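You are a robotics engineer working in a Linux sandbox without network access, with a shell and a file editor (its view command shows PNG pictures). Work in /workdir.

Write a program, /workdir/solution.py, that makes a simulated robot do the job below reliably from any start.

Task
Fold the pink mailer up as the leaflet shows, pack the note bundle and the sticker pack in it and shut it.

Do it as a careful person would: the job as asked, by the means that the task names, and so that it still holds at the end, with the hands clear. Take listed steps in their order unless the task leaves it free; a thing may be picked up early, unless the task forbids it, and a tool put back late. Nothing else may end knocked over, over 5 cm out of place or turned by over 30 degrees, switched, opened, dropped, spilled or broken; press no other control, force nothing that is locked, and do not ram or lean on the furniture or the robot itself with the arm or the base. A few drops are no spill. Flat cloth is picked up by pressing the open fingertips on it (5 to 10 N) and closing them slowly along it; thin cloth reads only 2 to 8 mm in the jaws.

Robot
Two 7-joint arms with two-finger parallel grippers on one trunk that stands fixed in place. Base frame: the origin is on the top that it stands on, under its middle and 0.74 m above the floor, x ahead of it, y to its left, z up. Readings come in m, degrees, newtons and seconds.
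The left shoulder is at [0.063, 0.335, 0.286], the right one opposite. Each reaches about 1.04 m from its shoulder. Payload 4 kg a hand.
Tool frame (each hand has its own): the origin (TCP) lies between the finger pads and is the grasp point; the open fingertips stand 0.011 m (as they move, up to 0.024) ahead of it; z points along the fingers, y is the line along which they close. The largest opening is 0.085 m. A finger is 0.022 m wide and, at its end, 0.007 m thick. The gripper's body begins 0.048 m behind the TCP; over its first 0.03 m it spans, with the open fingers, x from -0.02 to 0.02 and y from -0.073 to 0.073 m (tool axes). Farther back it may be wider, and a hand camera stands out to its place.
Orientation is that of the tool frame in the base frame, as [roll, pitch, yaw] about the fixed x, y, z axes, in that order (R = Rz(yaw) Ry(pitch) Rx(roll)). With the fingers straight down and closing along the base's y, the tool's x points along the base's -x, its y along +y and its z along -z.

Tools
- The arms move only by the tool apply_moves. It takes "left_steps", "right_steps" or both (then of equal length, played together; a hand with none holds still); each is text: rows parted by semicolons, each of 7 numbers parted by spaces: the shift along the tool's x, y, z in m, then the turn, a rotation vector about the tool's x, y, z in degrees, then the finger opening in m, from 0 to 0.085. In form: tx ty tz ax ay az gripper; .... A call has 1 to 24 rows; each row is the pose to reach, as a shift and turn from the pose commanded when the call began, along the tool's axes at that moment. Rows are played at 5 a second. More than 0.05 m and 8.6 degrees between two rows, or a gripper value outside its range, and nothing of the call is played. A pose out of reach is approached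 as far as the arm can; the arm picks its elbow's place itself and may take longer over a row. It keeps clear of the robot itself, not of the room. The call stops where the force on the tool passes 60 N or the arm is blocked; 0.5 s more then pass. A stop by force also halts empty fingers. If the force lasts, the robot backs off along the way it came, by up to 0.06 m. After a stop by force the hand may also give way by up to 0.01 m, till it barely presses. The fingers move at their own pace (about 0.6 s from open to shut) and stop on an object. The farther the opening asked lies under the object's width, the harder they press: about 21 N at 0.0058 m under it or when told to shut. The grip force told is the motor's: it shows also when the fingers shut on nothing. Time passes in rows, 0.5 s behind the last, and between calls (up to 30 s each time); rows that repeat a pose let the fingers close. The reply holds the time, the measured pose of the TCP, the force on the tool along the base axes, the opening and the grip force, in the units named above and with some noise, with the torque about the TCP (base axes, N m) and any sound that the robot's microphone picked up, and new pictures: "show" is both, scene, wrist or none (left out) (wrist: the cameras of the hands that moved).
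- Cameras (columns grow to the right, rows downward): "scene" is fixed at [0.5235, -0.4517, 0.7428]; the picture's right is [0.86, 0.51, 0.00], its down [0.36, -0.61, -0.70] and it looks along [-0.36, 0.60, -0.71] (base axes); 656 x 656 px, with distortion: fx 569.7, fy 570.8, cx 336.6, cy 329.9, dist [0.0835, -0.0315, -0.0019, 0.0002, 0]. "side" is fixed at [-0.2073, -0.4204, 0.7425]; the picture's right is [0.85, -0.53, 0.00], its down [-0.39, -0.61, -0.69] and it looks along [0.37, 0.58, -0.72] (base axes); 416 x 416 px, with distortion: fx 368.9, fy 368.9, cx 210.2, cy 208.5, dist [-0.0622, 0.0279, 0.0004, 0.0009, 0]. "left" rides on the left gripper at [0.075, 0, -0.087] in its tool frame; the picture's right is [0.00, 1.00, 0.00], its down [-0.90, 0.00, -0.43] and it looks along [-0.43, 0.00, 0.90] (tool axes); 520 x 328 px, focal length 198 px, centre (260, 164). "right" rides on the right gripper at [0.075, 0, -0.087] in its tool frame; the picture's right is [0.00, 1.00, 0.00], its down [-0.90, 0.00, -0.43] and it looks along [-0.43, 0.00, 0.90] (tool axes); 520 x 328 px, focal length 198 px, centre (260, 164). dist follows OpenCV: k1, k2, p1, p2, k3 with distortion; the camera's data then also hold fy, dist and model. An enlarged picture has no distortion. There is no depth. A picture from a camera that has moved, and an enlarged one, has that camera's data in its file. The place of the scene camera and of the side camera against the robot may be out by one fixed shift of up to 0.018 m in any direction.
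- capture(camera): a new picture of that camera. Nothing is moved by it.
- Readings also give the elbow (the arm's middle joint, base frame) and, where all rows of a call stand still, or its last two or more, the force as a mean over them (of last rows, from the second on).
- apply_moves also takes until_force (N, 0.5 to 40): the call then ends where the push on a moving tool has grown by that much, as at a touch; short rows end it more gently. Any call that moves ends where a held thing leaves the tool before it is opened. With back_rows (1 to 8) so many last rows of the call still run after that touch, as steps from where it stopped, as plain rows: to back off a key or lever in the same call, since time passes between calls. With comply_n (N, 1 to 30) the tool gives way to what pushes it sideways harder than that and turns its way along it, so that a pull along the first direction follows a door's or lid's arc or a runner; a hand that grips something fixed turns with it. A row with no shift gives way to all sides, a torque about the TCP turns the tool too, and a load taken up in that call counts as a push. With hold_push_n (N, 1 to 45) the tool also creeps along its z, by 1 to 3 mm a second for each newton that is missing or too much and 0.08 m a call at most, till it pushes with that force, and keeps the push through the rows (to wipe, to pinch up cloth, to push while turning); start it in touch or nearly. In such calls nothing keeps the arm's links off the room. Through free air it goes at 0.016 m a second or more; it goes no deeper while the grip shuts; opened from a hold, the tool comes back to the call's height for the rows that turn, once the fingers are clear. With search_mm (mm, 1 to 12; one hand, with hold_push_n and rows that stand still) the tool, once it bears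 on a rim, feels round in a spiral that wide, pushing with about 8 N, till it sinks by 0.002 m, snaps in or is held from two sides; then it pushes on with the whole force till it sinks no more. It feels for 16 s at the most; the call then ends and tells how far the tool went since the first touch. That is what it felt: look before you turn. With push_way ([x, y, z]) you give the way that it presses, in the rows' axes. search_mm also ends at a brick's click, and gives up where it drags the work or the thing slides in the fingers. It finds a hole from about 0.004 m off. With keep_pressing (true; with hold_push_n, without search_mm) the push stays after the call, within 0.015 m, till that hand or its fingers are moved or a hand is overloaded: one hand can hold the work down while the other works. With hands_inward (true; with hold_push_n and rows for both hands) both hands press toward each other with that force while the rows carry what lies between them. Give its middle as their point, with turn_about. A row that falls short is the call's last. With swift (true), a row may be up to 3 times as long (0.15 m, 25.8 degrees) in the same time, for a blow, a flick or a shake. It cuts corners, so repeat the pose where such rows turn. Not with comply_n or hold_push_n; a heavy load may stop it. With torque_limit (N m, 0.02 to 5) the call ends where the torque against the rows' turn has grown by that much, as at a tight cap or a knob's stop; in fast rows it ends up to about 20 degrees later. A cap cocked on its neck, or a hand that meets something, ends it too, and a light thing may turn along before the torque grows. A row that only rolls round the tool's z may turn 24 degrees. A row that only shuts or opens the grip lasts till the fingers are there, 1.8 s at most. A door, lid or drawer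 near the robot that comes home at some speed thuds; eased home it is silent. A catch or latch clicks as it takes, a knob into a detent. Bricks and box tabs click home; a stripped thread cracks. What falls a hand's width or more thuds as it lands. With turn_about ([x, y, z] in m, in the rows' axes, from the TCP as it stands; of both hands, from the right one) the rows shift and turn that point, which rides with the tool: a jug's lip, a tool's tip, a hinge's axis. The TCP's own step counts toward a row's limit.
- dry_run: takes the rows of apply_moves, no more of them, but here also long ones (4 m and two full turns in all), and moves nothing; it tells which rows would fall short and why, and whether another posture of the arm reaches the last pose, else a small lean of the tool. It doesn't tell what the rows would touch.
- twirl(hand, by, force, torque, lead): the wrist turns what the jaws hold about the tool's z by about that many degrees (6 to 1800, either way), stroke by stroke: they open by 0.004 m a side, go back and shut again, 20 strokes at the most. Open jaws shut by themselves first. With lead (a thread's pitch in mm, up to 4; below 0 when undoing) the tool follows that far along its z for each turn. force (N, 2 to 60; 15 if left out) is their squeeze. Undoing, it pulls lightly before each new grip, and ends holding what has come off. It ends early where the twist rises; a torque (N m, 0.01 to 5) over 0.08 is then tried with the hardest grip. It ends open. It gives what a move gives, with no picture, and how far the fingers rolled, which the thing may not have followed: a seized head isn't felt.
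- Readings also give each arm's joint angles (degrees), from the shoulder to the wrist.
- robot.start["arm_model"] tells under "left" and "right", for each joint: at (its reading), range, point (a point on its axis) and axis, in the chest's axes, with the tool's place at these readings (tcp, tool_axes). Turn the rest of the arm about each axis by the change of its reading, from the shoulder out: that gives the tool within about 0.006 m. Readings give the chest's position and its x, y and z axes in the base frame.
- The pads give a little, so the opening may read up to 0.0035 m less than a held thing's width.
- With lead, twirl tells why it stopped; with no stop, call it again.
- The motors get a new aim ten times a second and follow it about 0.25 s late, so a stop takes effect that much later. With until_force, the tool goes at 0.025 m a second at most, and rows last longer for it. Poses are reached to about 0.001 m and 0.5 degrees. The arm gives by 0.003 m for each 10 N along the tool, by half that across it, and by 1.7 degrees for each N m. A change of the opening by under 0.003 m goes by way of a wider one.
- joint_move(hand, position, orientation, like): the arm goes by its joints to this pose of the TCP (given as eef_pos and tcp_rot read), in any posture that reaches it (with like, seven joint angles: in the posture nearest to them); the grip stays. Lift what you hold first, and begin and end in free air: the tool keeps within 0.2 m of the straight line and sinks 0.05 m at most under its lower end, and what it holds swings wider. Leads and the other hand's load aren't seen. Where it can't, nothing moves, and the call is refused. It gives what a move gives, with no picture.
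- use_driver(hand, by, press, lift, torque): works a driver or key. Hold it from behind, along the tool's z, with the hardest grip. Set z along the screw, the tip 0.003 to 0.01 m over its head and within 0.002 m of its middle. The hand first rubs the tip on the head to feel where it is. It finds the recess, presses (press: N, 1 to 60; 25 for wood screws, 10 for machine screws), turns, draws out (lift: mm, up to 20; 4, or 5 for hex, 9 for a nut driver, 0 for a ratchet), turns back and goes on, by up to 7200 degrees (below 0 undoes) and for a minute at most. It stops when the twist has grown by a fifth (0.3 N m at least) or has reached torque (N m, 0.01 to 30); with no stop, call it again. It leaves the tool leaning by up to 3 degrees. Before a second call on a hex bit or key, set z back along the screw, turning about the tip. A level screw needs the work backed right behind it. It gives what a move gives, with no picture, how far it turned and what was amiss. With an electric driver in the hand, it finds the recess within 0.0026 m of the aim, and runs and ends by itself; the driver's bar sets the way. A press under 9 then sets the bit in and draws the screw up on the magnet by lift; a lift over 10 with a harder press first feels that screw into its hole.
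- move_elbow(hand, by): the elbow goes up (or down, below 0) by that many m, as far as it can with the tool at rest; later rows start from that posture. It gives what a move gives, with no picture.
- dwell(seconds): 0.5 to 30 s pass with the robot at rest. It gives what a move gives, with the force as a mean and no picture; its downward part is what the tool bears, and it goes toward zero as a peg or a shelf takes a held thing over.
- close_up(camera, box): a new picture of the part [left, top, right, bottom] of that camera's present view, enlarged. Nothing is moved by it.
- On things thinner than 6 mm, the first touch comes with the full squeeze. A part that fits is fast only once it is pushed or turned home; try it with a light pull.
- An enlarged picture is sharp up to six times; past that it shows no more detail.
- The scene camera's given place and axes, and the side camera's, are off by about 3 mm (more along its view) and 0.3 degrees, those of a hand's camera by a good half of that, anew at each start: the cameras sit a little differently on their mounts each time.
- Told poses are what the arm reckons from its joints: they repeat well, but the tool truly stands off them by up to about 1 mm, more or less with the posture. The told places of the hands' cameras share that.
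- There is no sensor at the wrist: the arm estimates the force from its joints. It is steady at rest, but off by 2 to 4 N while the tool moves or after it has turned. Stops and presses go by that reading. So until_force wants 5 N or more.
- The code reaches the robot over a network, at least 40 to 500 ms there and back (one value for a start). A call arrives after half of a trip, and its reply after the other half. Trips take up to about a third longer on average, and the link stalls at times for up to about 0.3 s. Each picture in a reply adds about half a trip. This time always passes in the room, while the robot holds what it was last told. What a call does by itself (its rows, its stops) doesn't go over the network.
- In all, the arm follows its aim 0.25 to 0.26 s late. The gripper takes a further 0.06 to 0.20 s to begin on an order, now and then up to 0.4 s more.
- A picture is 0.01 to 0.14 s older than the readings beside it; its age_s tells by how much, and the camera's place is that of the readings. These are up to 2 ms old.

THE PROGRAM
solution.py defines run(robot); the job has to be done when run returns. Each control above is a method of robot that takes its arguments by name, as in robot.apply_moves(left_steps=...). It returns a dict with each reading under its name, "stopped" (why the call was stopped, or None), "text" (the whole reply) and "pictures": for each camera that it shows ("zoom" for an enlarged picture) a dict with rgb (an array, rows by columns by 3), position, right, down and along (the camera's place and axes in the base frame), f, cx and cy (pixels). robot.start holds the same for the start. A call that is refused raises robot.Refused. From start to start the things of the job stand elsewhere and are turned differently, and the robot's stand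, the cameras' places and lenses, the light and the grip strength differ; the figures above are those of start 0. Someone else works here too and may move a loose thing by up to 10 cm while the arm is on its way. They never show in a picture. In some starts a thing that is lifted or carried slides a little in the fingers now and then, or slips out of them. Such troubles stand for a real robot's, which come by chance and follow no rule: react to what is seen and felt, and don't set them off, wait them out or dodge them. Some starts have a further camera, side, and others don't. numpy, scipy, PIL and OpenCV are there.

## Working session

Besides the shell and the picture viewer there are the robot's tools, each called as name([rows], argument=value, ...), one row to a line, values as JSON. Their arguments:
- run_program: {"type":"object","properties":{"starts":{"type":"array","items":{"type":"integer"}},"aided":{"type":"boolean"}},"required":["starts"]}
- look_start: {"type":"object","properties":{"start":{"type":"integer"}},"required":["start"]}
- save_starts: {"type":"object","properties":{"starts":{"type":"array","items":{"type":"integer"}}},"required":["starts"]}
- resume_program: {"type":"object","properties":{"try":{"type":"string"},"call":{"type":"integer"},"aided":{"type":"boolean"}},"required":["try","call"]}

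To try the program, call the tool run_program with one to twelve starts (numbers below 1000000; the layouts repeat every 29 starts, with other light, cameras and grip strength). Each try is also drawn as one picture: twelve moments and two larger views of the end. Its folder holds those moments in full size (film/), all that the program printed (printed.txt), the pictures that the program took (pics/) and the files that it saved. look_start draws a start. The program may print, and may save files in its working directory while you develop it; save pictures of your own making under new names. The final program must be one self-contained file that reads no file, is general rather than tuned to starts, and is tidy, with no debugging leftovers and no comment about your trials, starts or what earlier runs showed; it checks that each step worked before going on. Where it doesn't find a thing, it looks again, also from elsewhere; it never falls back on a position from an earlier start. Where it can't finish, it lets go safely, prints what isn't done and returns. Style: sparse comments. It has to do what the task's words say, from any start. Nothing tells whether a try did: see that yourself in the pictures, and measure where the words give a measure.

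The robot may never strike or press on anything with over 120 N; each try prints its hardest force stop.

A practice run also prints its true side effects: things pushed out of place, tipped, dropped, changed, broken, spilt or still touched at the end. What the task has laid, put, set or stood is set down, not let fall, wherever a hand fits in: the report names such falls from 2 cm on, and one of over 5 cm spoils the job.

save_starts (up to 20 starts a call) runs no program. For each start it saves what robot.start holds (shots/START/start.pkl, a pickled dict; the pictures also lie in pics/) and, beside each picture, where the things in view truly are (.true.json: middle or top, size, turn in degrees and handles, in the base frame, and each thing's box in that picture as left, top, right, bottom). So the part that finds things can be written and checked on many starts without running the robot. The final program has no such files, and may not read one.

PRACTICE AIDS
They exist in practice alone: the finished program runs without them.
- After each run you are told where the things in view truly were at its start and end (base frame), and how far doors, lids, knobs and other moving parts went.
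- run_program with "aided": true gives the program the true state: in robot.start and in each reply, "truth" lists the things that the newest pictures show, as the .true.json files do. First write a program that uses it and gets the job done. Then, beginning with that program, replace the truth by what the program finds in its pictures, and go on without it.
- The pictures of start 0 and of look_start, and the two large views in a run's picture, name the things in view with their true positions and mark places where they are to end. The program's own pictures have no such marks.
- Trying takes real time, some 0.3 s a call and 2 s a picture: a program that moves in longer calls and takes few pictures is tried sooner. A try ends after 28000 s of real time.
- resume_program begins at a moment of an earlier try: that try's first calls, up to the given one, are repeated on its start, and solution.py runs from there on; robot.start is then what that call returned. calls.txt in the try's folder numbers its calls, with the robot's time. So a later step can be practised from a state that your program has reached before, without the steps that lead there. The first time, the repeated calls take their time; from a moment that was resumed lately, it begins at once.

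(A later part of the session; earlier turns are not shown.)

```bash
cd /workdir && wc -l src/*.py && cat mk.sh && cat exp/a1.py && cat tmp/lg.sh && W=220 tmp/lg.sh 067_start85 '.' | head -120
```

```text
  130 src/10_math.py
   84 src/20_body.py
  106 src/30_card.py
  210 src/40_arms.py
  378 src/50_sight.py
  204 src/60_paths.py
   80 src/65_choose.py
  422 src/70_job.py
   96 src/dev.py
 1710 total
#!/bin/bash
cd /workdir; cat src/[0-8]*.py src/dev.py "$@" > solution.py
def main(j):
    try: j.work(); log('DONE')
    except Stuck as e: j.let_go(); log('Stuck',e)
    j.check('end')
#!/bin/bash
# lg.sh runprefix [grep pattern]
for R in /workdir/runs/$1*; do echo "## $(basename $R)"; cat $R/log.txt | sed -E 's/ w0.0//g; s/ w85.[0-9]//g; s/ z1 t0//; s/\[ +/[/g; s/  +/ /g; /LOOK/s/ l\[.*\] \(/ (/; s/; the commanded pose is now the measured one//' | grep -E "${2:-.}" | cut -c1-${W:-230}; done
## 067_start85
== find the flat mailer t0
6 SEE (166 1 59) [0.8 0.6 0.1] 0.94 n[0 -1 0] s[-2 1 2]
== move the sticker pack out of the way t12
10 SEE (166 1 59) [-0.1 0.3 -0. ] 0.92 n[0 -1 0] s[-1 0 0]
15 gripped t27 l[498 176 261] F[-1 -3 -3] r[210 152 10] F[0 0 1] w43.5 (166 1 59.3) 
17 carried t32 l[498 175 261] F[0 -2 -2] r[-228 -127 40] F[-1 1 2] w43.5 (166 1 59.3) 
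18 down t34 l[498 175 261] F[0 -2 -2] r[-227 -128 10] F[2 0 6] w43.5 (166 1 59.3) 
21 SEE (166 1 59) [0.6 0.9 -0. ] 0.96 
== raise the front wall t41
26 SEE (166 1 59) [0.1 0.3 0.1] 0.94 
30 pinned t59 l[57 24 2] F[1 2 20] r[55 -130 13] F[2 2 0] (166 1 59.2) 
32 lift t65 l[57 24 2] F[2 3 38] r[56 -107 41] F[1 -14 9] (166 1 59.2) front=46
35 over t84 l[57 24 2] F[2 3 38] r[56 -31 18] F[3 -6 5] (166 1 59.3) front=147 fe-=-22 fe+=-22
39 SEE (165 1 59) [0.8 1. -0. ] 0.95 
== bring the back wall within reach t98
43 SEE (165 1 59) [0.5 0.4 0. ] 0.96 
47 grip t106 l[-30 -55 27] F[1 -3 -3] w2.0 r[-193 -305 241] F[1 0 -1] (166 1 59.3) front=90 fe-=-9 fe+=-9
48 carried t110 l[-30 -56 27] F[4 0 -1] w2.0 r[229 -343 241] F[0 1 -1] (195 69 -14.6 z2 t0) front=90 fe-=-9 fe+=-9
51 SEE (195 69 -15) [-0.3 1.5 -0. ] 0.84 
== raise the back wall t116
55 SEE (195 69 -15) [-0.4 0.7 -0.1] 0.94 
60 pinned t122 l[0 293 14] F[2 -2 -3] r[-1 -12 5] F[3 -4 28] (195 70 -14.7) front=88 fe-=-9 fe+=-9
62 lift t128 l[0 269 38] F[0 16 11] r[-1 -12 4] F[3 -5 36] (194 69 -14.8) front=88 fe-=-9 fe+=-9 flap=46
64 scoop t137 l[0 40 157] F[2 0 -3] r[-1 -11 4] F[2 -5 35] (194 69 -14.9) back=94 front=88 fe-=-9 lid=9 fe+=-9 flap=20
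66 behind t144 l[0 100 22] F[3 0 -2] r[-1 -12 4] F[2 -4 35] (194 69 -14.6) back=65 front=88 fe-=-9 lid=2 fe+=-9 flap=20
68 over t161 l[0 32 18] F[4 3 7] r[-1 -12 4] F[2 -5 35] (194 70 -14.9) back=147 front=88 be-=-23 fe-=-9 lid=-61 be+=-23 fe+=-9 flap=20
72 SEE (194 70 -15) [-0.6 1.4 0.1] 0.93 *lid=-31(-31) *flap=20(20) 
== bring the mailer between the hands t170
77 SEE (194 70 -15) [1.1 0.8 -0. ] 0.91 
81 grip t186 l[28 -56 26] F[2 -1 -2] w2.0 r[229 -344 240] F[-1 1 -2] (194 71 -14.4) back=80 front=90 be-=-10 fe-=-9 lid=-31 be+=-10 fe+=-9
82 carried t190 l[28 -56 26] F[-1 -2 -2] w2.0 r[-322 -102 240] F[1 0 -2] (226 2 90.3) back=76 front=90 be-=-10 fe-=-9 lid=-31 be+=-10 fe+=-9
85 SEE (226 2 90) [0.9 -0.6 -0.1] 0.95 
== fold in the left ears t197
89 SEE (226 2 90) [0.9 0.2 0. ] 0.89 
93 pinned t204 l[49 -3 3] F[4 0 31] r[-121 -92 9] F[0 -3 0] (226 2 90.2) back=76 front=86 fe-=-9 be+=-10 fe+=-9
95 ear t210 l[49 -3 3] F[3 2 35] r[-49 -28 9] F[0 -2 1] (226 2 90.0) back=76 front=81 be-=-10 fe-=156 be+=-10 fe+=-9
99 ear t224 l[49 -3 3] F[3 1 35] r[-50 32 7] F[1 -1 1] (226 1 90.0) back=76 front=81 be-=155 fe-=110 lid=-31 be+=-10 fe+=-9
102 SEE (226 1 90) [0.5 0.1 0. ] 0.94 
== fold in the right ears t229
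106 SEE (226 1 90) [0.3 -0.2 0. ] 0.94 
110 pinned t236 l[123 -92 9] F[-2 -3 -2] r[-47 -3 3] F[-1 0 28] (226 1 90.0) back=76 front=76 fe-=70 lid=-31 fe+=-9
112 ear t242 l[50 -28 9] F[0 -3 -2] r[-47 -3 3] F[-2 1 36] (226 2 90.0) back=76 front=80 fe-=71 be+=-10 fe+=156
116 ear t256 l[53 32 7] F[0 -3 -3] r[-47 -3 3] F[-2 1 36] (226 2 90.0) back=76 front=76 fe-=71 lid=-31 be+=153 fe+=110
119 SEE (226 2 90) [0.9 -0.1 0.1] 0.96 
== lock the right side wall t261
123 SEE (226 2 90) [0.8 -0.1 0.2] 0.96 
127 pinned t266 l[119 -22 70] F[-1 -2 -4] r[-47 -4 3] F[-4 1 29] (226 2 90.0) back=76 front=76 fe-=71 fe+=70
131 squared t278 l[86 3 76] F[-1 -1 -2] r[-47 -4 3] F[-5 1 36] (226 2 90.0) back=81 front=86 fe-=71
133 lift t285 l[187 1 48] F[10 0 16] r[-47 -3 3] F[-7 -1 36] (226 1 90.6) back=81 front=86 fe-=71 i+=60
134 SEE (226 1 91) [0.7 0.2 0. ] 0.91 front=76(86) 
140 roll t300 l[81 30 25] F[-4 -3 -2] w16.4 r[-47 -3 3] F[-7 0 36] (226 1 90.5) back=81 front=86 fe-=71 i+=129 r+=39
141 earhold t304 l[78 30 25] F[-1 -3 -2] w16.4 r[-86 14 46] F[0 0 4] (224 4 89.2) back=92 fe-=71 i+=130 r+=36
 >> 143 ['stopped in row 3 (left hand): the held thing left the tool']
144 latch t309 l[83 28 16] F[6 -2 37] w8.0 r[-86 15 47] F[1 0 -1] (223 3 89.5) back=90 fe-=71 i+=104 r+=74
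 >> 146 ['heard: click, click']
146 latch t313 l[84 27 15] F[1 2 34] w6.4 r[-84 15 47] F[1 0 0] (222 1 90.5) back=90 fe-=71
149 SEE (222 1 90) [0.9 -1.1 -0.4] 0.99 *r+=56(92) 
== lock the left side wall t318
153 SEE (222 1 90) [1. -0.3 -0.2] 0.97 
157 pinned t324 l[49 -4 3] F[4 2 29] r[-117 -23 70] F[0 -3 0] (222 1 90.3) back=90 front=86 fe-=71
161 squared t337 l[48 -3 3] F[3 3 37] r[-84 2 76] F[1 0 -1] (223 1 90.2) back=90 front=86
163 lift t343 l[49 -3 3] F[5 0 38] r[-181 -3 43] F[-1 0 0] (222 3 89.4) back=90 front=86 i-=47 o-=6 r-=13
164 SEE (222 3 89) [1.1 -0.2 -0.1] 0.95 
170 roll t359 l[49 -4 3] F[5 0 37] r[-80 28 25] F[4 -1 2] w16.0 (222 2 89.4) back=90 front=86 i-=135 r-=32
 >> 172 ['stopped in row 4 (right hand): the held thing left the tool']
 >> 173 ['heard: click, click']
173 latch t364 l[49 -4 3] F[5 1 37] r[-83 26 14] F[-3 -3 36] w7.1 (222 2 89.0) back=90 front=86
176 SEE (222 2 89) [1.1 -2.2 -0. ] 0.97 *r-=57(92) 
== pack the note bundle t370
180 SEE (222 2 89) [2.6 0.5 -0. ] 0.91 n[-1 -1 -1] s[-1 0 0]
While trying to pack the note bundle: it has moved.
185 SEE (222 2 89) [1.3 -2.5 -0.2] 0.90 
== pack the note bundle t383
189 SEE (222 2 89) [1.4 0.1 -0.1] 0.97 n[-1 1 0] s[-1 0 0]
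194 gripped t394 l[319 -103 240] F[-1 -2 -2] r[-387 46 18] F[0 0 33] w34.9 (222 2 89.0) 
While trying to pack the note bundle: it is not in the fingers.
196 SEE (222 2 89) [1. -2. -0.3] 0.92 n[-1 -2 0] s[-1 0 0]
== pack the note bundle t399
200 SEE (222 2 89) [1.5 0.1 0.2] 0.97 n[0 0 0] s[-1 0 0]
205 gripped t411 l[320 -103 240] F[-2 -2 -2] r[-385 52 19] F[0 -1 34] w34.9 (222 2 89.0) 
While trying to pack the note bundle: it is not in the fingers.
207 SEE (222 2 89) [1.1 -2.1 -0.2] 0.92 n[-2 -2 0] s[-1 0 0]
== pack the note bundle t416
211 SEE (222 2 89) [1.1 0.5 -0. ] 0.96 n[0 1 -1] s[-1 0 0]
216 gripped t429 l[320 -103 240] F[-2 -3 -4] r[-382 57 13] F[1 -2 2] w50.4 (222 2 89.0) 
218 carried t434 l[320 -104 240] F[-1 -2 -3] r[-32 1 94] F[0 -4 -1] w50.4 (222 2 89.1) back=90 front=86 lid=-31
219 down t438 l[319 -104 240] F[-1 -1 -3] r[-32 2 15] F[0 1 6] w50.4 (222 2 89.2) back=90 front=86
223 SEE (222 2 89) [1.3 -2.1 -0.1] 0.92 nin s[-1 0 0]
== pack the sticker pack t450
227 SEE (222 2 89) [1. 0.6 -0. ] 0.92 nin s[-1 0 1]
232 gripped t462 l[-263 59 6] F[0 -2 -2] w43.5 r[-520 -58 260] F[1 4 0] w84.8 (222 2 89.1) back=90 front=86 lid=-31
234 carried t466 l[35 3 89] F[0 -1 -4] w43.5 r[-520 -58 260] F[2 4 1] w84.8 (222 2 89.2) back=90 front=86 lid=-31
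235 down t470 l[34 2 11] F[2 0 6] w43.5 r[-520 -58 260] F[1 3 0] w84.8 (222 2 89.2) back=90 front=86 lid=-31
238 SEE (222 2 89) [1.2 -2. 0.2] 0.91 nin sin
== lower the lid with its wings inside t477
242 SEE (222 2 89) [1.2 -1.6 0.1] 0.93 
246 astride t482 l[107 101 118] F[0 -1 1] w23.9 r[-105 100 118] F[1 4 0] w23.7 (222 2 89.0) lid=-31 flap=19
247 upright t487 l[106 47 128] F[-2 0 0] w2.0 r[-105 45 129] F[5 4 -1] w2.0 (224 2 88.7) lid=8 flap=19
248 lowered t491 l[77 -15 85] F[1 -2 1] w2.0 r[-76 -14 87] F[0 1 8] w2.0 (205 3 89.3) w-=92 lid=46 w+=92 flap=8
252 top t500 l[78 -15 86] F[-1 -1 2] w2.0 r[-22 27 136] F[3 4 1] w69.6 (204 1 88.6 z2 t1) back=90 front=86 w-=88 lid=46 w+=91 flap=10
254 out t503 l[153 -32 122] F[-2 -2 1] w28.0 r[-22 27 136] F[3 4 1] w69.2 (204 1 89.7) back=90 w-=88 lid=45 w+=88 flap=10
256 pressed t510 l[153 -29 122] F[-2 -1 1] w28.0 r[-22 -2 67] F[1 4 1] w69.6 (207 1 90.0) back=91 front=86 w-=89 lid=88 w+=89 flap=10
258 SEE (207 1 90) [0.7 -0.8 0.3] 0.92 *lid=73(72) *flap=8(10) 
== tuck in the flap t515
262 SEE (207 1 90) [1.7 -0.7 0.1] 0.95 
266 pinned t521 l[90 -1 58] F[1 2 26] r[-9 -128 77] F[1 3 1] (207 1 89.7) back=91 front=86 w-=88 lid=72 w+=89 flap=10
269 creased t529 l[90 -1 57] F[2 2 35] r[-10 -59 62] F[1 1 2] (207 1 89.5) front=86 w-=88 lid=52 w+=89 flap=108
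271 SEE (208 1 90) [0.9 0.4 -0.1] 0.94 *lid=51(52) *flap=59(60) 
277 shut t548 l[90 -1 57] F[3 1 36] r[-23 -63 52] F[0 3 1] w56.4 (208 0 89.8) front=86 w-=88 lid=92 w+=88 flap=88
279 SEE (208 1 90) [0.6 0.7 -0.3] 0.89 *lid=107(92) *flap=73(88) 
DONE
282 end t551 l[149 -71 210] F[-1 -2 2] r[-148 -73 210] F[1 3 -2] (208 1 89.7) w-=88 w+=88
```

```bash
cd /workdir && cat src/70_job.py
```

```text
# ---------------------------------------------------------------- the job

TRIES = 5
ALL_TRIES = 45
CREASE_TIME = 14
LIFT_SLIP = 1.2
LID = ['lid', 'flap', ('wing', 1), ('wing', -1)]


def side_wall(side):
    return {(name, side): 90 for name in ('outer', 'rim', 'inner', 'front ear', 'back ear')}


class Job(Tracker):
    def __init__(self, robot):
        super().__init__()
        self.robot = robot
        self.arms = Arms(robot)
        self.clicks = {1: [], -1: []}
        self.spurned = []

    def steps(self):
        """Each step's name, whether it is done, and the way to do it."""
        for name in ITEMS:
            yield 'find the ' + name, name not in self.missing(), partial(self.inspect, name)
            yield 'move the %s out of the way' % name, self.is_clear(name), partial(self.clear_away, name)
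        yield 'turn the blank', self.frame.yaw > -40 or self.angle('front') > RAISED, self.turn_blank
        yield 'raise the front wall', self.angle('front') > RAISED, self.raise_front_wall
        yield ('bring the back wall within reach', self.angle('back') > RAISED or self.frame.offset(BACK_SPOT) < 16,
               partial(self.carry_blank, BACK_SPOT, FLAT_LANE))
        yield 'raise the back wall', self.angle('back') > RAISED, self.raise_back_wall
        yield ('bring the mailer between the hands', self.gape() < 70 or self.frame.offset(WORK_SPOT) < 16,
               partial(self.carry_blank, WORK_SPOT, RAISED_LANE))
        for side, word in SIDES:
            yield 'fold in the %s ears' % word, self.ears_are_in(side), partial(self.fold_ears, side)
        for side, word in SIDES[::-1]:
            yield 'lock the %s side wall' % word, ('outer', side) in self.locked, partial(self.roll_side, side)
        for name in ITEMS:
            yield 'pack the ' + name, name in self.packed, partial(self.pack, name)
        yield 'lower the lid with its wings inside', self.lid_is_down(), self.lower_lid
        yield 'tuck in the flap', self.flap_is_in() and self.gape() < 7, self.tuck_flap

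    def undone(self):
        if not self.frame:
            return [('find the flat mailer', self.survey)]
        return [(what, act) for what, done, act in self.steps() if not done]

    def work(self):
        """Do the first step that is not seen to be done, till there is none."""
        tried = []
        while undone := self.undone():
            what, act = undone[0]
            if tried[-TRIES:] == [what] * TRIES or len(tried) == ALL_TRIES:
                raise Stuck('could not ' + what)
            tried.append(what)
            self.attempt(what, act)

    def attempt(self, what, act):
        try:
            if act():
                return
        except Trouble as trouble:
            print('While trying to %s: %s.' % (what, trouble))
            self.let_go()
        if self.frame:
            self.inspect()
            self.note_locks()

    def is_erect(self):
        return all(('outer', side) in self.locked for side in (1, -1))

    def is_clear(self, name):
        if name not in self.items or self.is_erect():
            return True
        return gap(item_balls(name, self.items[name]), sweep(self.frame, self.angles)) > (0 if self.angles else 0.004)

    def ears_are_in(self, side):
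        return min(self.angle(('front ear', side)), self.angle(('back ear', side))) > 50 or self.angle(('outer', side)) > 30

    def lid_is_down(self):
        return self.gape() < 48 and min(self.angle(('wing', side)) for side in (1, -1)) > 55

    def flap_is_in(self):
        _, y, z = self.flap_edge()
        return y > -64 and z < 50 and self.lid_is_down()

    def note_locks(self):
        """A side wall is locked once it stays upright after both tabs clicked, or after being pressed home again."""
        for side, clicks in self.clicks.items():
            if self.angle(('outer', side)) < 78:
                clicks.clear()
            elif sum(clicks) >= 2 or len(clicks) >= 2:
                self.lock(side_wall(side))
        if self.is_erect():
            self.lock({'front': WALL_REST, 'back': WALL_REST})
        if self.lid_is_down():
            self.lock({('wing', side): 88 for side in (1, -1)})

    def obstacles(self, but=None):
        return [card_balls(self.frame, self.angles)] + [item_balls(*item) for item in self.items.items() if item[0] != but]

    def travel(self, goals, floor=0.035, but=None):
        self.arms.travel(goals, self.obstacles(but) if self.frame else [], floor)

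    def views(self):
        body = np.vstack([FIXTURES] + [arm_balls(hand, self.arms.measured(hand)) for hand in HANDS])
        return [View(camera, self.robot.capture(camera=camera)['pictures'][camera], body, mount)
                for camera, mount in self.mounts.items()]

    def survey(self):
        views = []
        for poses in (*SURVEY, REST, AWAY):
            self.travel(poses, 0.2)
            views = views[-3:] + self.views()
            if len(views) > 3 and self.discover(views):
                return True
        raise Stuck('the flat mailer is nowhere to be seen')

    def inspect(self, wanted=None):
        """Look at the work, and from further places till the mailer and the wanted item are in sight."""
        views = []
        for poses in (REST, *SURVEY, AWAY, FAR):
            try:
                self.travel(poses, 0.08)
            except Trouble:
                self.let_go()
            views += self.views()
            if self.track(views) and wanted not in self.missing():
                return True
        raise Stuck('the %s is nowhere to be seen' % (wanted or 'mailer'))

    def confirm(self):
        """See that the mailer still lies where the step was planned."""
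        planned = self.frame
        self.track(self.views(), glimpse=True)
        if self.frame.offset(planned) > 8:
            raise Trouble('the mailer has moved')
        self.frame = planned

    def arrive(self, goals):
        self.travel(goals)
        self.confirm()

    def let_go(self):
        """Set down what is held and draw both hands back."""
        arms = self.arms
        arms.resync(HANDS)
        if arms.laden and arms.measured(arms.laden).width > 0.038:
            pose = arms.aim[arms.laden]
            with suppress(Trouble):
                arms.move({arms.laden: pose.raised(8 - pose.tip[2] / MM)}, step=8, until_force=10)
        arms.laden = None
        for hand in HANDS:
            pose = arms.measured(hand)
            if pose.tip[2] < 0.16:
                pose = pose.opened(min(85, pose.width / MM + 12))
                with suppress(Trouble):
                    arms.move({hand: [pose, pose, pose.backed(70)]}, step=15)

    def pin(self, hand, ready, hold, over=None):
        self.arrive({hand: ready, OTHER[hand]: over or hold.raised(12)})
        if over:
            self.arms.move({OTHER[hand]: hold.raised(12)}, step=20)
        self.arms.move({hand: ready, OTHER[hand]: hold.pressing(30)}, step=6)
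        self.check('pinned')
        if abs(self.arms.measured(OTHER[hand]).tip[2] - hold.tip[2] - 0.001) > 0.005:
            raise Trouble('the holding finger met something else than the card')
        self.arms.anchor(OTHER[hand], 36)

    def turn_blank(self):
        """Turn the flat blank between two fingertips, till its front wall is clear of the robot."""
        frames = glide(self.frame, FRONT_SPOT, FLAT_LANE)
        self.arrive({hand: peg(hand, self.frame, 7).raised(15) for hand in HANDS})
        self.arms.move({hand: [peg(hand, self.frame, 7), peg(hand, self.frame)] for hand in HANDS}, step=4)
        self.check('pegs')
        self.arms.move({hand: [peg(hand, frame) for frame in frames] for hand in HANDS}, step=6)
        self.check('turned')
        self.frame = FRONT_SPOT
        self.arms.move({hand: [peg(hand, FRONT_SPOT, 4), peg(hand, FRONT_SPOT, 4).raised(30)] for hand in HANDS})

    def carry_blank(self, spot, lane):
        arms = self.arms
        hand, path = choose_carry(glide(self.frame, spot, lane))
        top = self.frame.at((0, -56.3 * cos(self.angle('front')), 0)) - self.frame.at((0, 0, 0))
        over = path[0].opened(36).shifted(0.7 * top)
        self.arrive({hand: over.raised(42), OTHER[hand]: AWAY[OTHER[hand]]})
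        arms.move({hand: [over, path[0].opened(20), path[0]]}, step=25, hold=3)
        self.check('grip')
        if arms.measured(hand).width < 0.0008:
            raise Trouble('the fingers missed the front wall')
        arms.move({hand: path[1:]}, step=20)
        self.check('carried')
        self.frame = spot
        arms.grip({hand: 25})
        arms.move({hand: path[-1].opened(25).raised(45)})

    def raise_front_wall(self):
        arms = self.arms
        hand, hold, (ready, lift, under, fold, leave) = choose_front_wall(self.frame)
        self.pin(hand, ready, hold)
        self.expect({'front': 80, ('front ear', 1): -5, ('front ear', -1): -5})
        arms.move({hand: lift}, step=5)
        self.check('lift')
        arms.move({hand: under}, step=20)
        arms.move({hand: fold})
        arms.wait(CREASE_TIME)
        self.check('over')
        arms.move({hand: leave})
        arms.move({OTHER[hand]: hold.raised(25)})

    def raise_back_wall(self):
        arms = self.arms
        ready, lift, scoop, fold, leave = back_wall_paths(self.frame)
        over, hold = (self.frame.pose(tip, -90, (24, -16)) for tip in ((10, -4, 80), (0, -14, 2.5)))
        self.pin('left', ready, hold, over)
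        self.expect({'back': 82, 'lid': -22, 'flap': 16, 'front': 82, ('back ear', 1): -5, ('back ear', -1): -5})
        arms.move({'left': lift}, step=5)
        self.check('lift')
        arms.move({'left': scoop}, step=20, hold=15)
        self.check('scoop')
        arms.move({'left': fold[:7]}, step=15)
        self.check('behind')
        arms.move({'left': fold[7:]}, step=15)
        arms.wait(CREASE_TIME)
        self.check('over')
        arms.move({'left': leave[:-2]}, step=5)
        arms.move({'left': leave[-2:]}, step=20)
        arms.move({'right': [hold.raised(12), over]}, step=20)

    def fold_ears(self, side):
        arms, hand = self.arms, HANDS[side < 0]
        hold = base_hold(self.frame, side)
        ready, fold, leave = front_ear_paths(self.frame, side)
        self.pin(hand, ready, hold)
        self.expect({('front ear', side): 78, ('back ear', side): 78})
        arms.move({hand: fold}, hold=15)
        self.check('ear')
        arms.move({hand: leave}, step=8)
        behind, fold, leave = back_ear_paths(self.frame, side)
        arms.move({hand: behind}, step=25)
        arms.move({hand: fold}, step=15, hold=15)
        self.check('ear')
        arms.move({hand: leave}, step=8)
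        arms.move({OTHER[hand]: hold.raised(25)})

    def roll_side(self, side):
        arms, hand = self.arms, HANDS[side < 0]
        hold = base_hold(self.frame, side)
        ready, lift, under, roll, _ = side_wall_paths(self.frame, side)
        strokes = squaring_path(self.frame, side)
        raised = self.angle(('outer', side)) > 30
        self.pin(hand, roll[2] if raised else strokes[0], hold)
        if not raised:
            arms.move({hand: strokes}, step=10)
            self.check('squared')
            if self.angle(('inner', side)) + self.angle(('outer', side)) < 15:
                arms.move({hand: [ready.raised(60), ready]})
                self.expect({('inner', side): 28})
                arms.move({hand: lift}, step=5)
                self.check('lift')
                self.frame = self.frame.within(-side * LIFT_SLIP, 0, 0)
            arms.move({hand: under[0].raised(30)}, step=20)
            self.confirm()
            if self.angle(('inner', side)) + self.angle(('outer', side)) < 15:
                raise Trouble('its edge did not come up')
        _, _, under, roll, over = side_wall_paths(self.frame, side)
        self.expect(side_wall(side))
        arms.move({hand: roll[2:] if raised else under + roll}, step=10)
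        arms.move({hand: over}, step=6)
        self.check('roll')
        presses, leave = latch_paths(self.frame, side)
        arms.clicks = 0
        if not self.locked:
            arms.move({OTHER[hand]: ear_hold_path(self.frame, side)}, step=10)
            self.check('earhold')
        for poised, pressed in presses:
            arms.move({hand: poised}, step=8, hold=3)
            arms.move({hand: pressed}, step=4, hold=3)
            self.check('latch')
            if arms.clicks >= 2:
                break
        arms.move({hand: leave}, step=15)
        self.clicks[side].append(arms.clicks)
        arms.move({OTHER[hand]: arms.aim[OTHER[hand]].raised(33)})

    def choose_grasp(self, name, turns, targets, clearance):
        around = np.vstack(self.obstacles(name))
        for grasp in grasps(name, self.items[name], turns, targets, around[around[:, 2] > 0.004]):
            obstacles = [FIXTURES, around, arm_balls(OTHER[grasp.hand], grasp.wait)]
            if (all(rows_between(grasp.pick, pose, 0.02) > 1 for pose in self.spurned) and self.arms.route(
                    grasp.hand, grasp.pick.raised(25), grasp.put.raised(clearance), obstacles, 0.035, True)[0] < 0.004):
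                return grasp

    def move_item(self, name, grasp, clearance):
        def check_hold():
            if abs(arms.measured(hand).width / MM - width) > 4.5:
                raise Trouble('it is not in the fingers')

        arms, planned = self.arms, self.items[name]
        hand, width, pick, put, wait = grasp
        self.handled = name
        try:
            self.arrive({hand: pick.opened(80).backed(50), OTHER[hand]: wait})
            place = self.items.get(name)
            if not place or place.offset(planned, 0) > 10 or abs(wrap(2 * (place.yaw - planned.yaw))) > 16:
                raise Trouble('it has moved')
            pick = pick.shifted((place.x - planned.x, place.y - planned.y, 0))
            arms.move({hand: [pick.opened(width + 24).backed(25), pick.opened(width + 20)]}, step=10)
        except OutOfReach:
            self.spurned.append(grasp.pick)
            raise
        self.handled = name
        arms.grip({hand: width - 14}, hold=2)
        self.check('gripped')
        check_hold()
        arms.laden = hand
        arms.move({hand: pick.opened(width - 14).raised(25)}, step=8)
        check_hold()
        self.travel({hand: put.opened(width - 14).raised(clearance)}, but=name)
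        self.check('carried')
        check_hold()
        if arms.move({hand: put.opened(width - 14).raised(-1)}, step=5, until_force=12):
            if arms.aim[hand].p[2] - put.p[2] > 0.012:
                arms.move({hand: put.opened(width - 14).raised(clearance)}, step=10)
                self.travel({hand: pick.opened(width - 14).raised(25)}, but=name)
                raise Trouble('it met something on the way down')
        self.check('down')
        arms.laden = None
        arms.grip({hand: width + 7}, hold=2)
        self.items[name] = Frame(*put.tip[:2], heading(put.R[:, 0]) + 90 * (width != ITEMS[name][1]))
        arms.move({hand: put.opened(width + 7).backed(clearance + 10)}, step=12)

    def clear_away(self, name):
        place, others = self.items[name], np.vstack(self.obstacles(name))
        others = others[others[:, 2] > 0.004]
        busy, targets = sweep(self.frame, self.angles), []
        for x, y in product(np.arange(0.14, 0.33, 0.02), np.arange(-0.46, 0.47, 0.02)):
            if abs(y) > 0.22 and gap(np.array([[x, y, 0, 0.045]]), np.vstack([busy, others])) > 0:
                for yaw in range(0, 180, 30):
                    spot = Frame(x, y, yaw)
                    balls, bare = item_balls(name, spot), self.bareness(name, spot)
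                    if gap(balls, busy) > 0.016 and gap(balls, others) > 0.025 and bare > 0.85:
                        cost = np.hypot(x - place.x, y - place.y) / 2 + 8 * (1 - bare)
                        targets += [(spot.within(0, 0, turn), 0, 0, others, cost) for turn in (0, 180)]
        grasp = self.choose_grasp(name, (0, 90, 180, 270), sorted(targets, key=lambda target: target[-1]), 28)
        if not grasp:
            raise Stuck('no hand has room to move the ' + name)
        self.move_item(name, grasp, 28)

    def pack(self, name):
        lid = card_balls(self.frame, self.angles, LID)
        targets = [(self.frame.within(half * 33, 4, turn * 90), half * turn * 12, THICK, lid, 0)
                   for half, turn in product((1, -1), (1, -1)) if all(half * place.x <= 0 for place in self.packed.values())]
        grasp = self.choose_grasp(name, (0, 180), targets, 78)
        if grasp:
            self.move_item(name, grasp, 78)
        else:
            self.clear_away(name)

    def lower_lid(self):
        def both(*stages):
            return {hand: [wing_grip(frame.within(0, 20 * np.clip((82 - stage[0]) / 38, 0, 1), 0), SIGN[hand], *stage)
                           for stage in stages] for hand in HANDS}

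        def leave_wing(hand):
            arms.grip({hand: 28})
            out = arms.aim[hand].shifted(0.04 * (Z - arms.aim[hand].R[:, 2]) / 1.85)
            arms.move({hand: [out, out.shifted(Y * 0.075 * SIGN[hand])]}, step=20)

        arms, frame, gape = self.arms, self.frame, self.gape()
        self.arrive({hand: poses[0].raised(45) for hand, poses in both((gape, 0, 64, -8)).items()})
        arms.move(both((gape, 0, 64, -8), (gape, 0, 24, -8)))
        self.check('astride')
        arms.move(both(*[(g, 0, width, -8) for g, width in np.linspace((gape, 17), (82, 0), 4)]), step=5, hold=2)
        self.check('upright')
        if min(arms.measured(hand).width for hand in HANDS) < 0.0008:
            raise Trouble('the fingers missed a wing')
        arms.move(both(*[(82, wing, 0) for wing in range(8, 97, 8)], *[(g, 92, 0) for g in np.linspace(80, 44, 8)]))
        self.check('lowered')
        self.frame = frame.within(0, 20, 0)
        self.expect({'lid': 48, 'flap': 16, ('wing', 1): 88, ('wing', -1): 88})
        hold, press = lid_paths(self.frame)
        leave_wing('right')
        self.travel({'right': hold[0]})
        arms.move({'right': hold}, step=8)
        self.check('top')
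        leave_wing('left')
        self.check('out')
        arms.move({'right': press}, step=6, hold=15)
        self.check('pressed')
        self.angles['lid'] = 82
        arms.move({'right': press[-1].raised(40)}, step=10)

    def tuck_flap(self):
        arms, hold = self.arms, rim_hold(self.frame)
        self.pin('right', flap_crease_paths(self.frame, 0)[0], hold)
        if self.angle('flap') < 42:
            _, push, leave = flap_crease_paths(self.frame, self.flap_edge()[2])
            self.expect({'lid': 53, 'flap': 60})
            arms.move({'right': push}, step=5, hold=12)
            self.check('creased')
            arms.move({'right': leave}, step=6)
            self.arrive({'right': tuck_paths(self.frame, 42, 60)[0][0].raised(30)})
            if self.angle('flap') < 42:
                raise Trouble('the flap did not take a crease')
        fold, shut = tuck_paths(self.frame, self.gape(), self.angle('flap'))
        tuck = shut if self.flap_is_in() else fold + shut
        self.travel({'right': tuck[0].raised(30)})
        self.expect({'lid': 91, 'flap': 88})
        arms.move({'right': tuck}, step=5, hold=15)
        self.check('shut')
        arms.move({'right': tuck[-1].raised(40), 'left': hold.raised(30)}, step=10)


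def run(robot):
    job = Job(robot)
    try:
        job.work()
        print('The mailer is folded, packed and shut.')
    except Stuck as reason:
        job.let_go()
        print('Stopped: %s. Not done: %s.' % (reason, '; '.join(what for what, _ in job.undone())))
```

```bash
cd /workdir && cat src/50_sight.py
```

```text
# ---------------------------------------------------------------- seeing

CELL = 3
GRID = np.stack(np.meshgrid(np.arange(-150, 510, CELL), np.arange(-600, 600, CELL), [0], indexing='ij'), -1)[:, :, 0] * MM
FRINGE = {'pink': 0.55, 'white': 0.4, 'blue': 0.0, 'ochre': 0.0}
MOUNT_DOUBT = {'left': (1.7, 0.17), 'right': (1.7, 0.17), 'scene': (10, 0.35)}


def sample(image, pixels):
    if not pixels.size:
        return np.zeros(pixels.shape[:-1])
    pixels = np.clip(pixels, -9, 9999).astype(np.float32)
    return cv2.remap(image.astype(np.float32), pixels.reshape(len(pixels), -1, 2), None, cv2.INTER_LINEAR).reshape(pixels.shape[:-1])


def remounted(position, axes, mount):
    return position + axes @ mount[:3] * MM, axes @ cv2.Rodrigues(np.radians(mount[3:]))[0]


class View:
    """A picture sorted into colours, with the parts that the robot hides left out."""

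    def __init__(self, camera, picture, body, mount):
        self.camera = camera
        self.shape = picture['rgb'].shape[:2]
        self.focal = np.array([picture['f'], picture.get('fy', picture['f'])])
        self.centre = np.array([picture['cx'], picture['cy']]) - 0.5
        self.told = np.array(picture['position']), np.array([picture[axis] for axis in ('right', 'down', 'along')]).T
        self.seat(mount)
        rgb = picture['rgb'].astype(np.float32)
        if picture.get('dist') is not None:
            lens = np.vstack([np.c_[np.diag(self.focal), self.centre], Z])
            maps = cv2.initUndistortRectifyMap(lens, np.array(picture['dist']), None, lens, self.shape[::-1], cv2.CV_32FC1)
            rgb = cv2.remap(rgb, *maps, cv2.INTER_LINEAR, borderMode=cv2.BORDER_REPLICATE)
        r, g, b = cv2.split(cv2.GaussianBlur(rgb, (0, 0), 0.6) + 8)
        red, blue = np.log(r / g), np.log(b / g)
        green = (red < -0.07) & (blue < -0.06)
        pink = (red > np.interp(r, (150, 245), (0.15, 0.02))) & (blue > -0.06 - 0.2 * red) & (r > g + 4 + 8 * (r < 80))
        self.clear = ~self._behind(body) | green & (red < -0.12) & (g > 75) | pink & (red > 0.18) & (r > 120)
        self.colours = {
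            'green': green, 'pink': pink, 'ground': green | pink, 'card': np.select([pink, g < 36, green], [1, 0, -1], -0.4),
            'table': green & (g > 50),
            'white': (np.abs(red) < 0.1) & (np.abs(blue) < 0.13) & (g > 85) & ~green,
            'blue': (blue > 0.1) & (red < -0.03), 'ochre': (red > 0) & (blue < -0.13)}
        self.glare = (np.minimum(r, b) > 185) & (blue > -0.03) & (red < 0.03)
        self.contrast = {'pink': r - g, 'blue': b - np.maximum(r, g), 'white': np.minimum(r, g) - 2 * np.abs(r - g),
                         'ochre': 100 * (red - blue)}

    def shows(self, colour):
        """Where this colour would be seen; the sticker pack's film may glare."""
        return self.clear & ~self.glare if colour == 'blue' else self.clear

    def seat(self, mount):
        self.position, self.axes = remounted(*self.told, mount)

    def hide(self, faces):
        if faces:
            self.clear = self.clear & (self.silhouette(faces) == 0)

    def _behind(self, balls):
        height, width = self.shape
        pixels = np.stack(np.meshgrid(np.arange(1.5, width, 4), np.arange(1.5, height, 4)), -1)
        rays = np.dstack([(pixels - self.centre) / self.focal, np.ones(pixels.shape[:2])])
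        to = (balls[:, :3] - self.position) @ self.axes
        squared = (to ** 2).sum(1) - (balls[:, 3] + 0.004) ** 2
        hit = rays @ to[squared > 0].T > np.sqrt(squared[squared > 0]) * np.linalg.norm(rays, axis=2, keepdims=True)
        palm = (pixels[..., 1] > 0.9 * height) & (self.camera in HANDS)
        return cv2.resize((hit.any(2) | palm).astype(np.float32), (width, height)) > 0.1

    def project(self, points, mount=np.zeros(6)):
        """The points' pixels, and how many pixels a mm spans there (0 behind the camera)."""
        position, axes = remounted(self.position, self.axes, mount)
        local = (points - position) @ axes
        depth = np.maximum(local[..., 2:], 0.015)
        return local[..., :2] / depth * self.focal + self.centre, (self.focal[0] * MM / depth * (depth > 0.015))[..., 0]

    def silhouette(self, faces):
        mask = np.zeros(self.shape, np.uint8)
        pixels, scale = self.project(np.vstack(faces))
        cuts = np.cumsum([len(face) for face in faces[:-1]])
        for corners, ahead in zip(np.split(np.round(pixels * 8).astype(np.int32), cuts), np.split(scale > 0, cuts)):
            if ahead.sum() > 2:
                cv2.fillPoly(mask, [corners[ahead]], 1, shift=3)
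        return mask

    def outline(self, faces, colour):
        """The numbers of those of the faces' points that show on their outline, and the outward normals there."""
        pixels, scale = self.project(np.vstack(faces))
        ahead, behind = (self.project(np.vstack([np.roll(face, step, 0) for face in faces]))[0] for step in (1, -1))
        normals = (ahead - behind)[:, ::-1] * (1, -1)
        normals /= np.linalg.norm(normals, axis=1, keepdims=True) + 1e-9
        mask = self.silhouette(faces)
        way = sample(mask, pixels - 2.5 * normals) - sample(mask, pixels + 2.5 * normals)
        shown = np.minimum(sample(self.shows(colour), pixels - 2.5 * normals), sample(self.clear, pixels + 6 * normals)) > 0.5
        numbers = np.flatnonzero((np.abs(way) > 0.8) & (scale > 0) & shown)
        return numbers, (normals * np.sign(way)[:, None])[numbers]

    def edges(self, faces, colour, reach):
        """Those points of the outline that have the colour's edge within reach (mm), their normals and that edge."""
        numbers, normals = self.outline(faces, colour)
        points = np.vstack(faces)[numbers]
        pixels, scale = self.project(points)
        fringe = FRINGE[colour] * (1 + scale * (points[:, 2] < 0.005))[:, None] * normals
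        along = np.linspace(-1, 1, 41)
        line = pixels[:, None] + normals[:, None] * ((1.5 + reach * scale)[:, None] * along)[..., None]

        def at(image, shift):
            return sample(image, line + (fringe + shift * normals)[:, None])

        drop = at(self.contrast[colour], -1) - at(self.contrast[colour], 1)
        ends = np.minimum(at(self.colours[colour], -2.5), at(self.clear & ~self.colours[colour], 2.5)) > 0.5
        peak = (drop >= np.roll(drop, 1, 1)) & (drop >= np.roll(drop, -1, 1)) & (np.abs(along) < 1) & (drop > 10)
        merit = ends * peak * drop * (1 - 0.6 * along ** 2)
        found = np.flatnonzero(merit.max(1) > 0)
        return numbers[found], normals[found], line[found, merit[found].argmax(1)]


def fit(views, model, guess, doubt, mount_doubt=0.3):
    """Move a model, which gives faces by colour, onto the colours' edges; gives its values and how far each camera seems off."""
    size = len(guess)
    start = np.r_[guess, np.zeros(6 * len(MOUNT_DOUBT))]
    doubt = np.r_[doubt, mount_doubt * np.repeat(list(MOUNT_DOUBT.values()), 3)]

    def unpack(x):
        values = start + x * doubt
        return values[:size], dict(zip(MOUNT_DOUBT, values[size:].reshape(-1, 6)))

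    def errors(x):
        values, mounts = unpack(x)
        points, result = {colour: np.vstack(faces) for colour, faces in model(values).items()}, []
        for view, colour, found, normals, targets in edges:
            pixels, scale = view.project(points[colour][found], mounts[view.camera])
            result.append(((pixels - targets) * normals).sum(1) / np.hypot(0.6, scale))
        return np.concatenate(result)

    x = np.zeros(len(start))
    for reach in (14, 10, 7, 4, 3, 2):
        edges = [(view, colour, *view.edges(faces, colour, reach)) for colour, faces in model(unpack(x)[0]).items() for view in views]
        error = errors(x)
        slopes = np.array([errors(x + 0.002 * step) - error for step in np.eye(len(x))]).T / 0.002
        change = np.zeros(len(x))
        for _ in range(4):
            weighted = slopes.T / (reach ** 2 / 4 + (error + slopes @ change) ** 2)
            change = -np.linalg.solve(weighted @ slopes + np.eye(len(x)), weighted @ error + x)
        x += change
    return unpack(x)


def from_above(views, colour, height, unseen=0.0):
    """How much of a colour the views show over each cell of the table at this height (mm), and where they show anything."""
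    total, weight = np.zeros((2, *GRID.shape[:2]))
    for view in views:
        pixels, scale = view.project(GRID + Z * height * MM)
        total += scale ** 2 * sample(view.colours[colour] * view.shows(colour), pixels)
        weight += scale ** 2 * sample(view.shows(colour), pixels)
    return ((total + 0.005 * unseen) / (weight + 0.005)).astype(np.float32), weight > 0.02


def cells(points):
    index = np.round((points[:, :2] - GRID[0, 0, :2]) / (CELL * MM)).astype(int)
    return tuple(np.clip(index, 0, np.array(GRID.shape[:2]) - 1).T)


def around(place, radius):
    return np.linalg.norm(GRID[..., :2] - place[:2], axis=2) < radius


def scan(views, pattern, yaws, bonus=0, unseen=0.0):
    """The place where a pattern, a list of colours with their points, fits best, and how well (up to 1)."""
    layers = [[(from_above(views, colour, points[levels == level, 2].mean(), unseen)[0], points[levels == level], len(points))
               for level in np.unique(levels)] for colour, points in pattern for levels in [points[:, 2] // 12]]

    def agreement(image, points, count):
        offsets = np.round(points @ rot(Z, yaw).T / CELL).astype(int)[:, :2]
        half = np.abs(offsets).max(0)
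        kernel = np.zeros(2 * half + 1, np.float32)
        np.add.at(kernel, tuple((offsets + half).T), 1 / count)
        return cv2.filter2D(image, -1, kernel, borderType=cv2.BORDER_CONSTANT)

    places = []
    for yaw in yaws:
        parts = [sum(agreement(*layer) for layer in part) for part in layers]
        merit = (np.mean(parts, 0) + np.min(parts, 0)) / 2 + bonus
        places.append((merit.max(), Frame(*GRID[np.unravel_index(merit.argmax(), merit.shape)][:2], yaw)))
    return max(places)


def patch(x0, x1, y0, y1):
    return np.array(list(product(np.linspace(x0, x1, 7), np.linspace(y0, y1, 7), [ITEM_HEIGHT])))


def item_model(name, place):
    if name == 'note bundle':
        return {'white': block_faces(ITEMS[name], place), 'ochre': block_faces(BAND, place)[:3]}
    return {'blue': block_faces(ITEMS[name], place)}


def item_pattern(name):
    x, y = np.array(ITEMS[name]) / 2
    rim = ('ground', np.vstack([patch(-x, x, s * (y + 5), s * (y + 12)) for s in (1, -1)]
                               + [patch(s * (x + 5), s * (x + 12), -y, y) for s in (1, -1)]))
    if name == 'note bundle':
        return [*(('white', patch(s * 17, s * 40, -21, 21)) for s in (1, -1)), ('ochre', patch(-9, 9, -21, 21)), rim]
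    return [*(('blue', patch(s * 12, s * 28, -20, 20)) for s in (1, -1)), rim]


def find_item(views, name, likely=None):
    """The item's place, or None; less evidence will do near its likely place."""
    merit, rough = scan(views, item_pattern(name), range(0, 180, 10), 0.15 * around(likely, 0.04) if likely else 0, 0.4)
    fits = [Frame(*fit(views, lambda values: item_model(name, Frame(*values)), rough.within(0, 0, turn), (0.008, 0.008, 15))[0])
            for turn in (0, 45, 90, 135)]
    share, place = max((support(views, item_model(name, place)) - (place.offset(rough, 0) / 40) ** 2, place) for place in fits)
    return place if merit + 0.4 * share > 0.92 else None


def may_lie_at(views, name, place):
    """Whether the views show the item's colours at this place, as far as they show it at all."""
    hits, shown = np.sum([[layer[cells(place.at(points))].sum() for layer in from_above(views, colour, ITEM_HEIGHT)]
                          for colour, points in item_pattern(name)[:-1]], 0)
    return hits >= 0.4 * (shown - 20)


def cover(views, frame, angles, colour='card'):
    """The area (square mm, summed over the views) of a colour within this mailer's outline."""
    faces, total = card_faces(frame, angles), 0.0
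    for view in views:
        span = max(np.linalg.norm(view.position - frame.at((0, 0, 0))), 0.15) / MM / view.focal[0]
        total += span ** 2 * view.colours[colour][(view.silhouette(faces) > 0) & view.clear].sum()
    return total


def support(views, model):
    """The share of a model's outlines that lies on the edges of their colours."""
    found, sought = np.sum([(len(view.edges(faces, colour, 1.5)[0]), len(view.outline(faces, colour)[0]))
                            for colour, faces in model.items() for view in views], 0)
    return found / (sought + 10)


def mailer_model(frame, angles):
    return {'pink': card_faces(frame, angles)}


def fit_mailer(views, frame, angles, doubts, mount_doubt=0.3):
    def unpack(values):
        return Frame(*values[:3]), {**angles, **dict(zip(doubts, values[3:]))}

    values, mounts = fit(views, lambda values: mailer_model(*unpack(values)), [*frame, *(angles.get(name, 0) for name in doubts)],
                         [0.02, 0.02, 8, *doubts.values()], mount_doubt)
    return (*unpack(values), mounts)


def settle(views, frame, angles, doubts):
    """Fit the mailer, try the doubtful creases all through their range, and fit it again."""
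    frame = fit_mailer(views, frame, angles, doubts)[0]
    angles, guess = dict(angles), angles
    for name in 2 * [name for name in PANELS if doubts.get(name, 0) > 10]:
        def merit(angle):
            return cover(views, frame, {**angles, name: angle}) - 25 * min(abs(angle - guess.get(name, 0)), 25)

        angles[name] = max([guess.get(name, 0), *range(-48 if name == 'lid' else 0, 105, 8)], key=merit)
    frame, angles, _ = fit_mailer(views, frame, angles, doubts)
    return cover(views, frame, angles), frame, angles


def find_mailer(views, angles, yaws, bonus=0):
    return scan(views, [('card', card_balls(TABLE, angles)[:, :3] / MM)], yaws, bonus)[1]


def calibrate(views, frame):
    """How each camera truly sits on its mount, from where the views show the flat blank."""
    mounts = {camera: np.zeros(6) for camera in MOUNT_DOUBT}
    fixed = [view for view in views if view.camera == 'scene']
    shift = (frame.at((0, 0, 0)) - find_mailer(fixed, {}, [frame.yaw]).at((0, 0, 0))) / MM
    if np.linalg.norm(shift) < 60:
        mounts['scene'][:2] = (shift @ fixed[0].axes)[:2]
    for view in fixed:
        view.seat(mounts['scene'])
    return {camera: mounts[camera] + mount for camera, mount in fit_mailer(views, frame, {}, {}, 1)[2].items()}


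class Tracker:
    """Where the mailer and the items are, and how far each crease is folded."""

    def __init__(self):
        self.mounts = {camera: np.zeros(6) for camera in MOUNT_DOUBT}
        self.frame = None
        self.angles = {}
        self.before = {}
        self.locked = set()
        self.items = {}
        self.handled = None
        self.packed = {}
        self.bare = None

    def angle(self, name):
        return self.angles.get(name, 0.0)

    def gape(self):
        return 180 - self.angle('back') - self.angle('lid')

    def flap_edge(self):
        return on_panel(placements(self.angles)['flap'], (0, 272.5))

    def missing(self):
        return [name for name in ITEMS if name not in self.items and name not in self.packed]

    def expect(self, angles):
        """Note where some creases should now stand; the next look weighs that against where they stood before."""
        self.before = {**{name: self.angle(name) for name in angles}, **self.before}
        self.angles.update(angles)

    def lock(self, angles):
        self.angles.update(angles)
        self.locked.update(angles)

    def bareness(self, name, spot):
        x, y = np.array(ITEMS[name]) / 2 + (3, 14)
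        return self.bare[cells(spot.at(patch(-x, x, -y, y)))].mean()

    def discover(self, views):
        """Find the flat blank, set the cameras by it and map the bare table."""
        near = [view for view in views if view.camera != 'scene']
        frame = fit_mailer(near, find_mailer(near, {}, range(-180, 180, 5)), {}, {}, 1)[0]
        if support(near, mailer_model(frame, {})) < 0.58:
            return False
        self.frame, self.mounts = frame, calibrate(views, frame)
        for view in views:
            view.seat(self.mounts[view.camera])
        self.track(views)
        self.bare = (from_above(views, 'ground', 0)[0] > 0.6).astype(np.uint8)
        for balls, radius in [(card_balls(frame, {}), 3)] + [(item_balls(*item), 11) for item in self.items.items()]:
            for row, column in zip(*cells(balls)):
                cv2.circle(self.bare, (int(column), int(row)), radius, 1, -1)
        self.bare = cv2.erode(cv2.medianBlur(self.bare, 3), np.ones((7, 7)))
        return True

    def track(self, views, glimpse=False):
        """Bring the mailer and the items up to date; tells whether the mailer was seen.

        In a glimpse past the hands, the mailer counts as moved only if bare table shows where it lay.
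        """
        seen = self._track_mailer(views, glimpse)
        self._track_items([copy(view) for view in views])
        self.handled = None
        return seen

    def _track_mailer(self, views, glimpse):
        def settled(places):
            fits = [settle(views, place, angles, doubts) for place, angles in zip(places, states)]
            return best_of((area - 800 * rank, frame, angles) for rank, (area, frame, angles) in enumerate(fits))

        doubts = {name: 20 if name in self.before else 3 for name in self.angles if name not in self.locked}
        states = [self.angles] + [{**self.angles, **self.before}] * bool(self.before)
        best = settled([self.frame] * 2)
        if support(views, mailer_model(*best[1:])) < 0.72:
            yaws = self.frame.yaw + np.linspace(-1, 1, 45) * (70 if self.locked else 130)
            best = best_of([best, settled([find_mailer(views, angles, yaws, around(self.frame, 0.22)) for angles in states])])
        _, frame, angles = best
        bared = cover(views, self.frame, angles, 'table') - cover(views, frame, angles, 'table')
        if support(views, mailer_model(frame, angles)) < 0.45 or glimpse and frame.offset(self.frame) > 8 and bared < 300:
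            return False
        self.frame, self.angles, self.before = frame, angles, {}
        return True

    def _track_items(self, views):
        tall = [face[face[:, 2] > 0.019] for face in card_faces(self.frame, self.angles)]
        for view in views:
            view.hide([face for face in tall if len(face) > 2])
        for name in ITEMS.keys() - self.packed:
            place = self.items.pop(name, None)
            if not place or name == self.handled or not may_lie_at(views, name, place):
                place = find_item(views, name, place)
            if place and self.locked and (np.abs(self.frame.local(item_balls(name, place)[:, :3])) < (78, 52, 20)).all():
                self.packed[name] = Frame(*self.frame.local((*place[:2], 0))[:2], place.yaw - self.frame.yaw)
            elif place:
                self.items[name] = place
```

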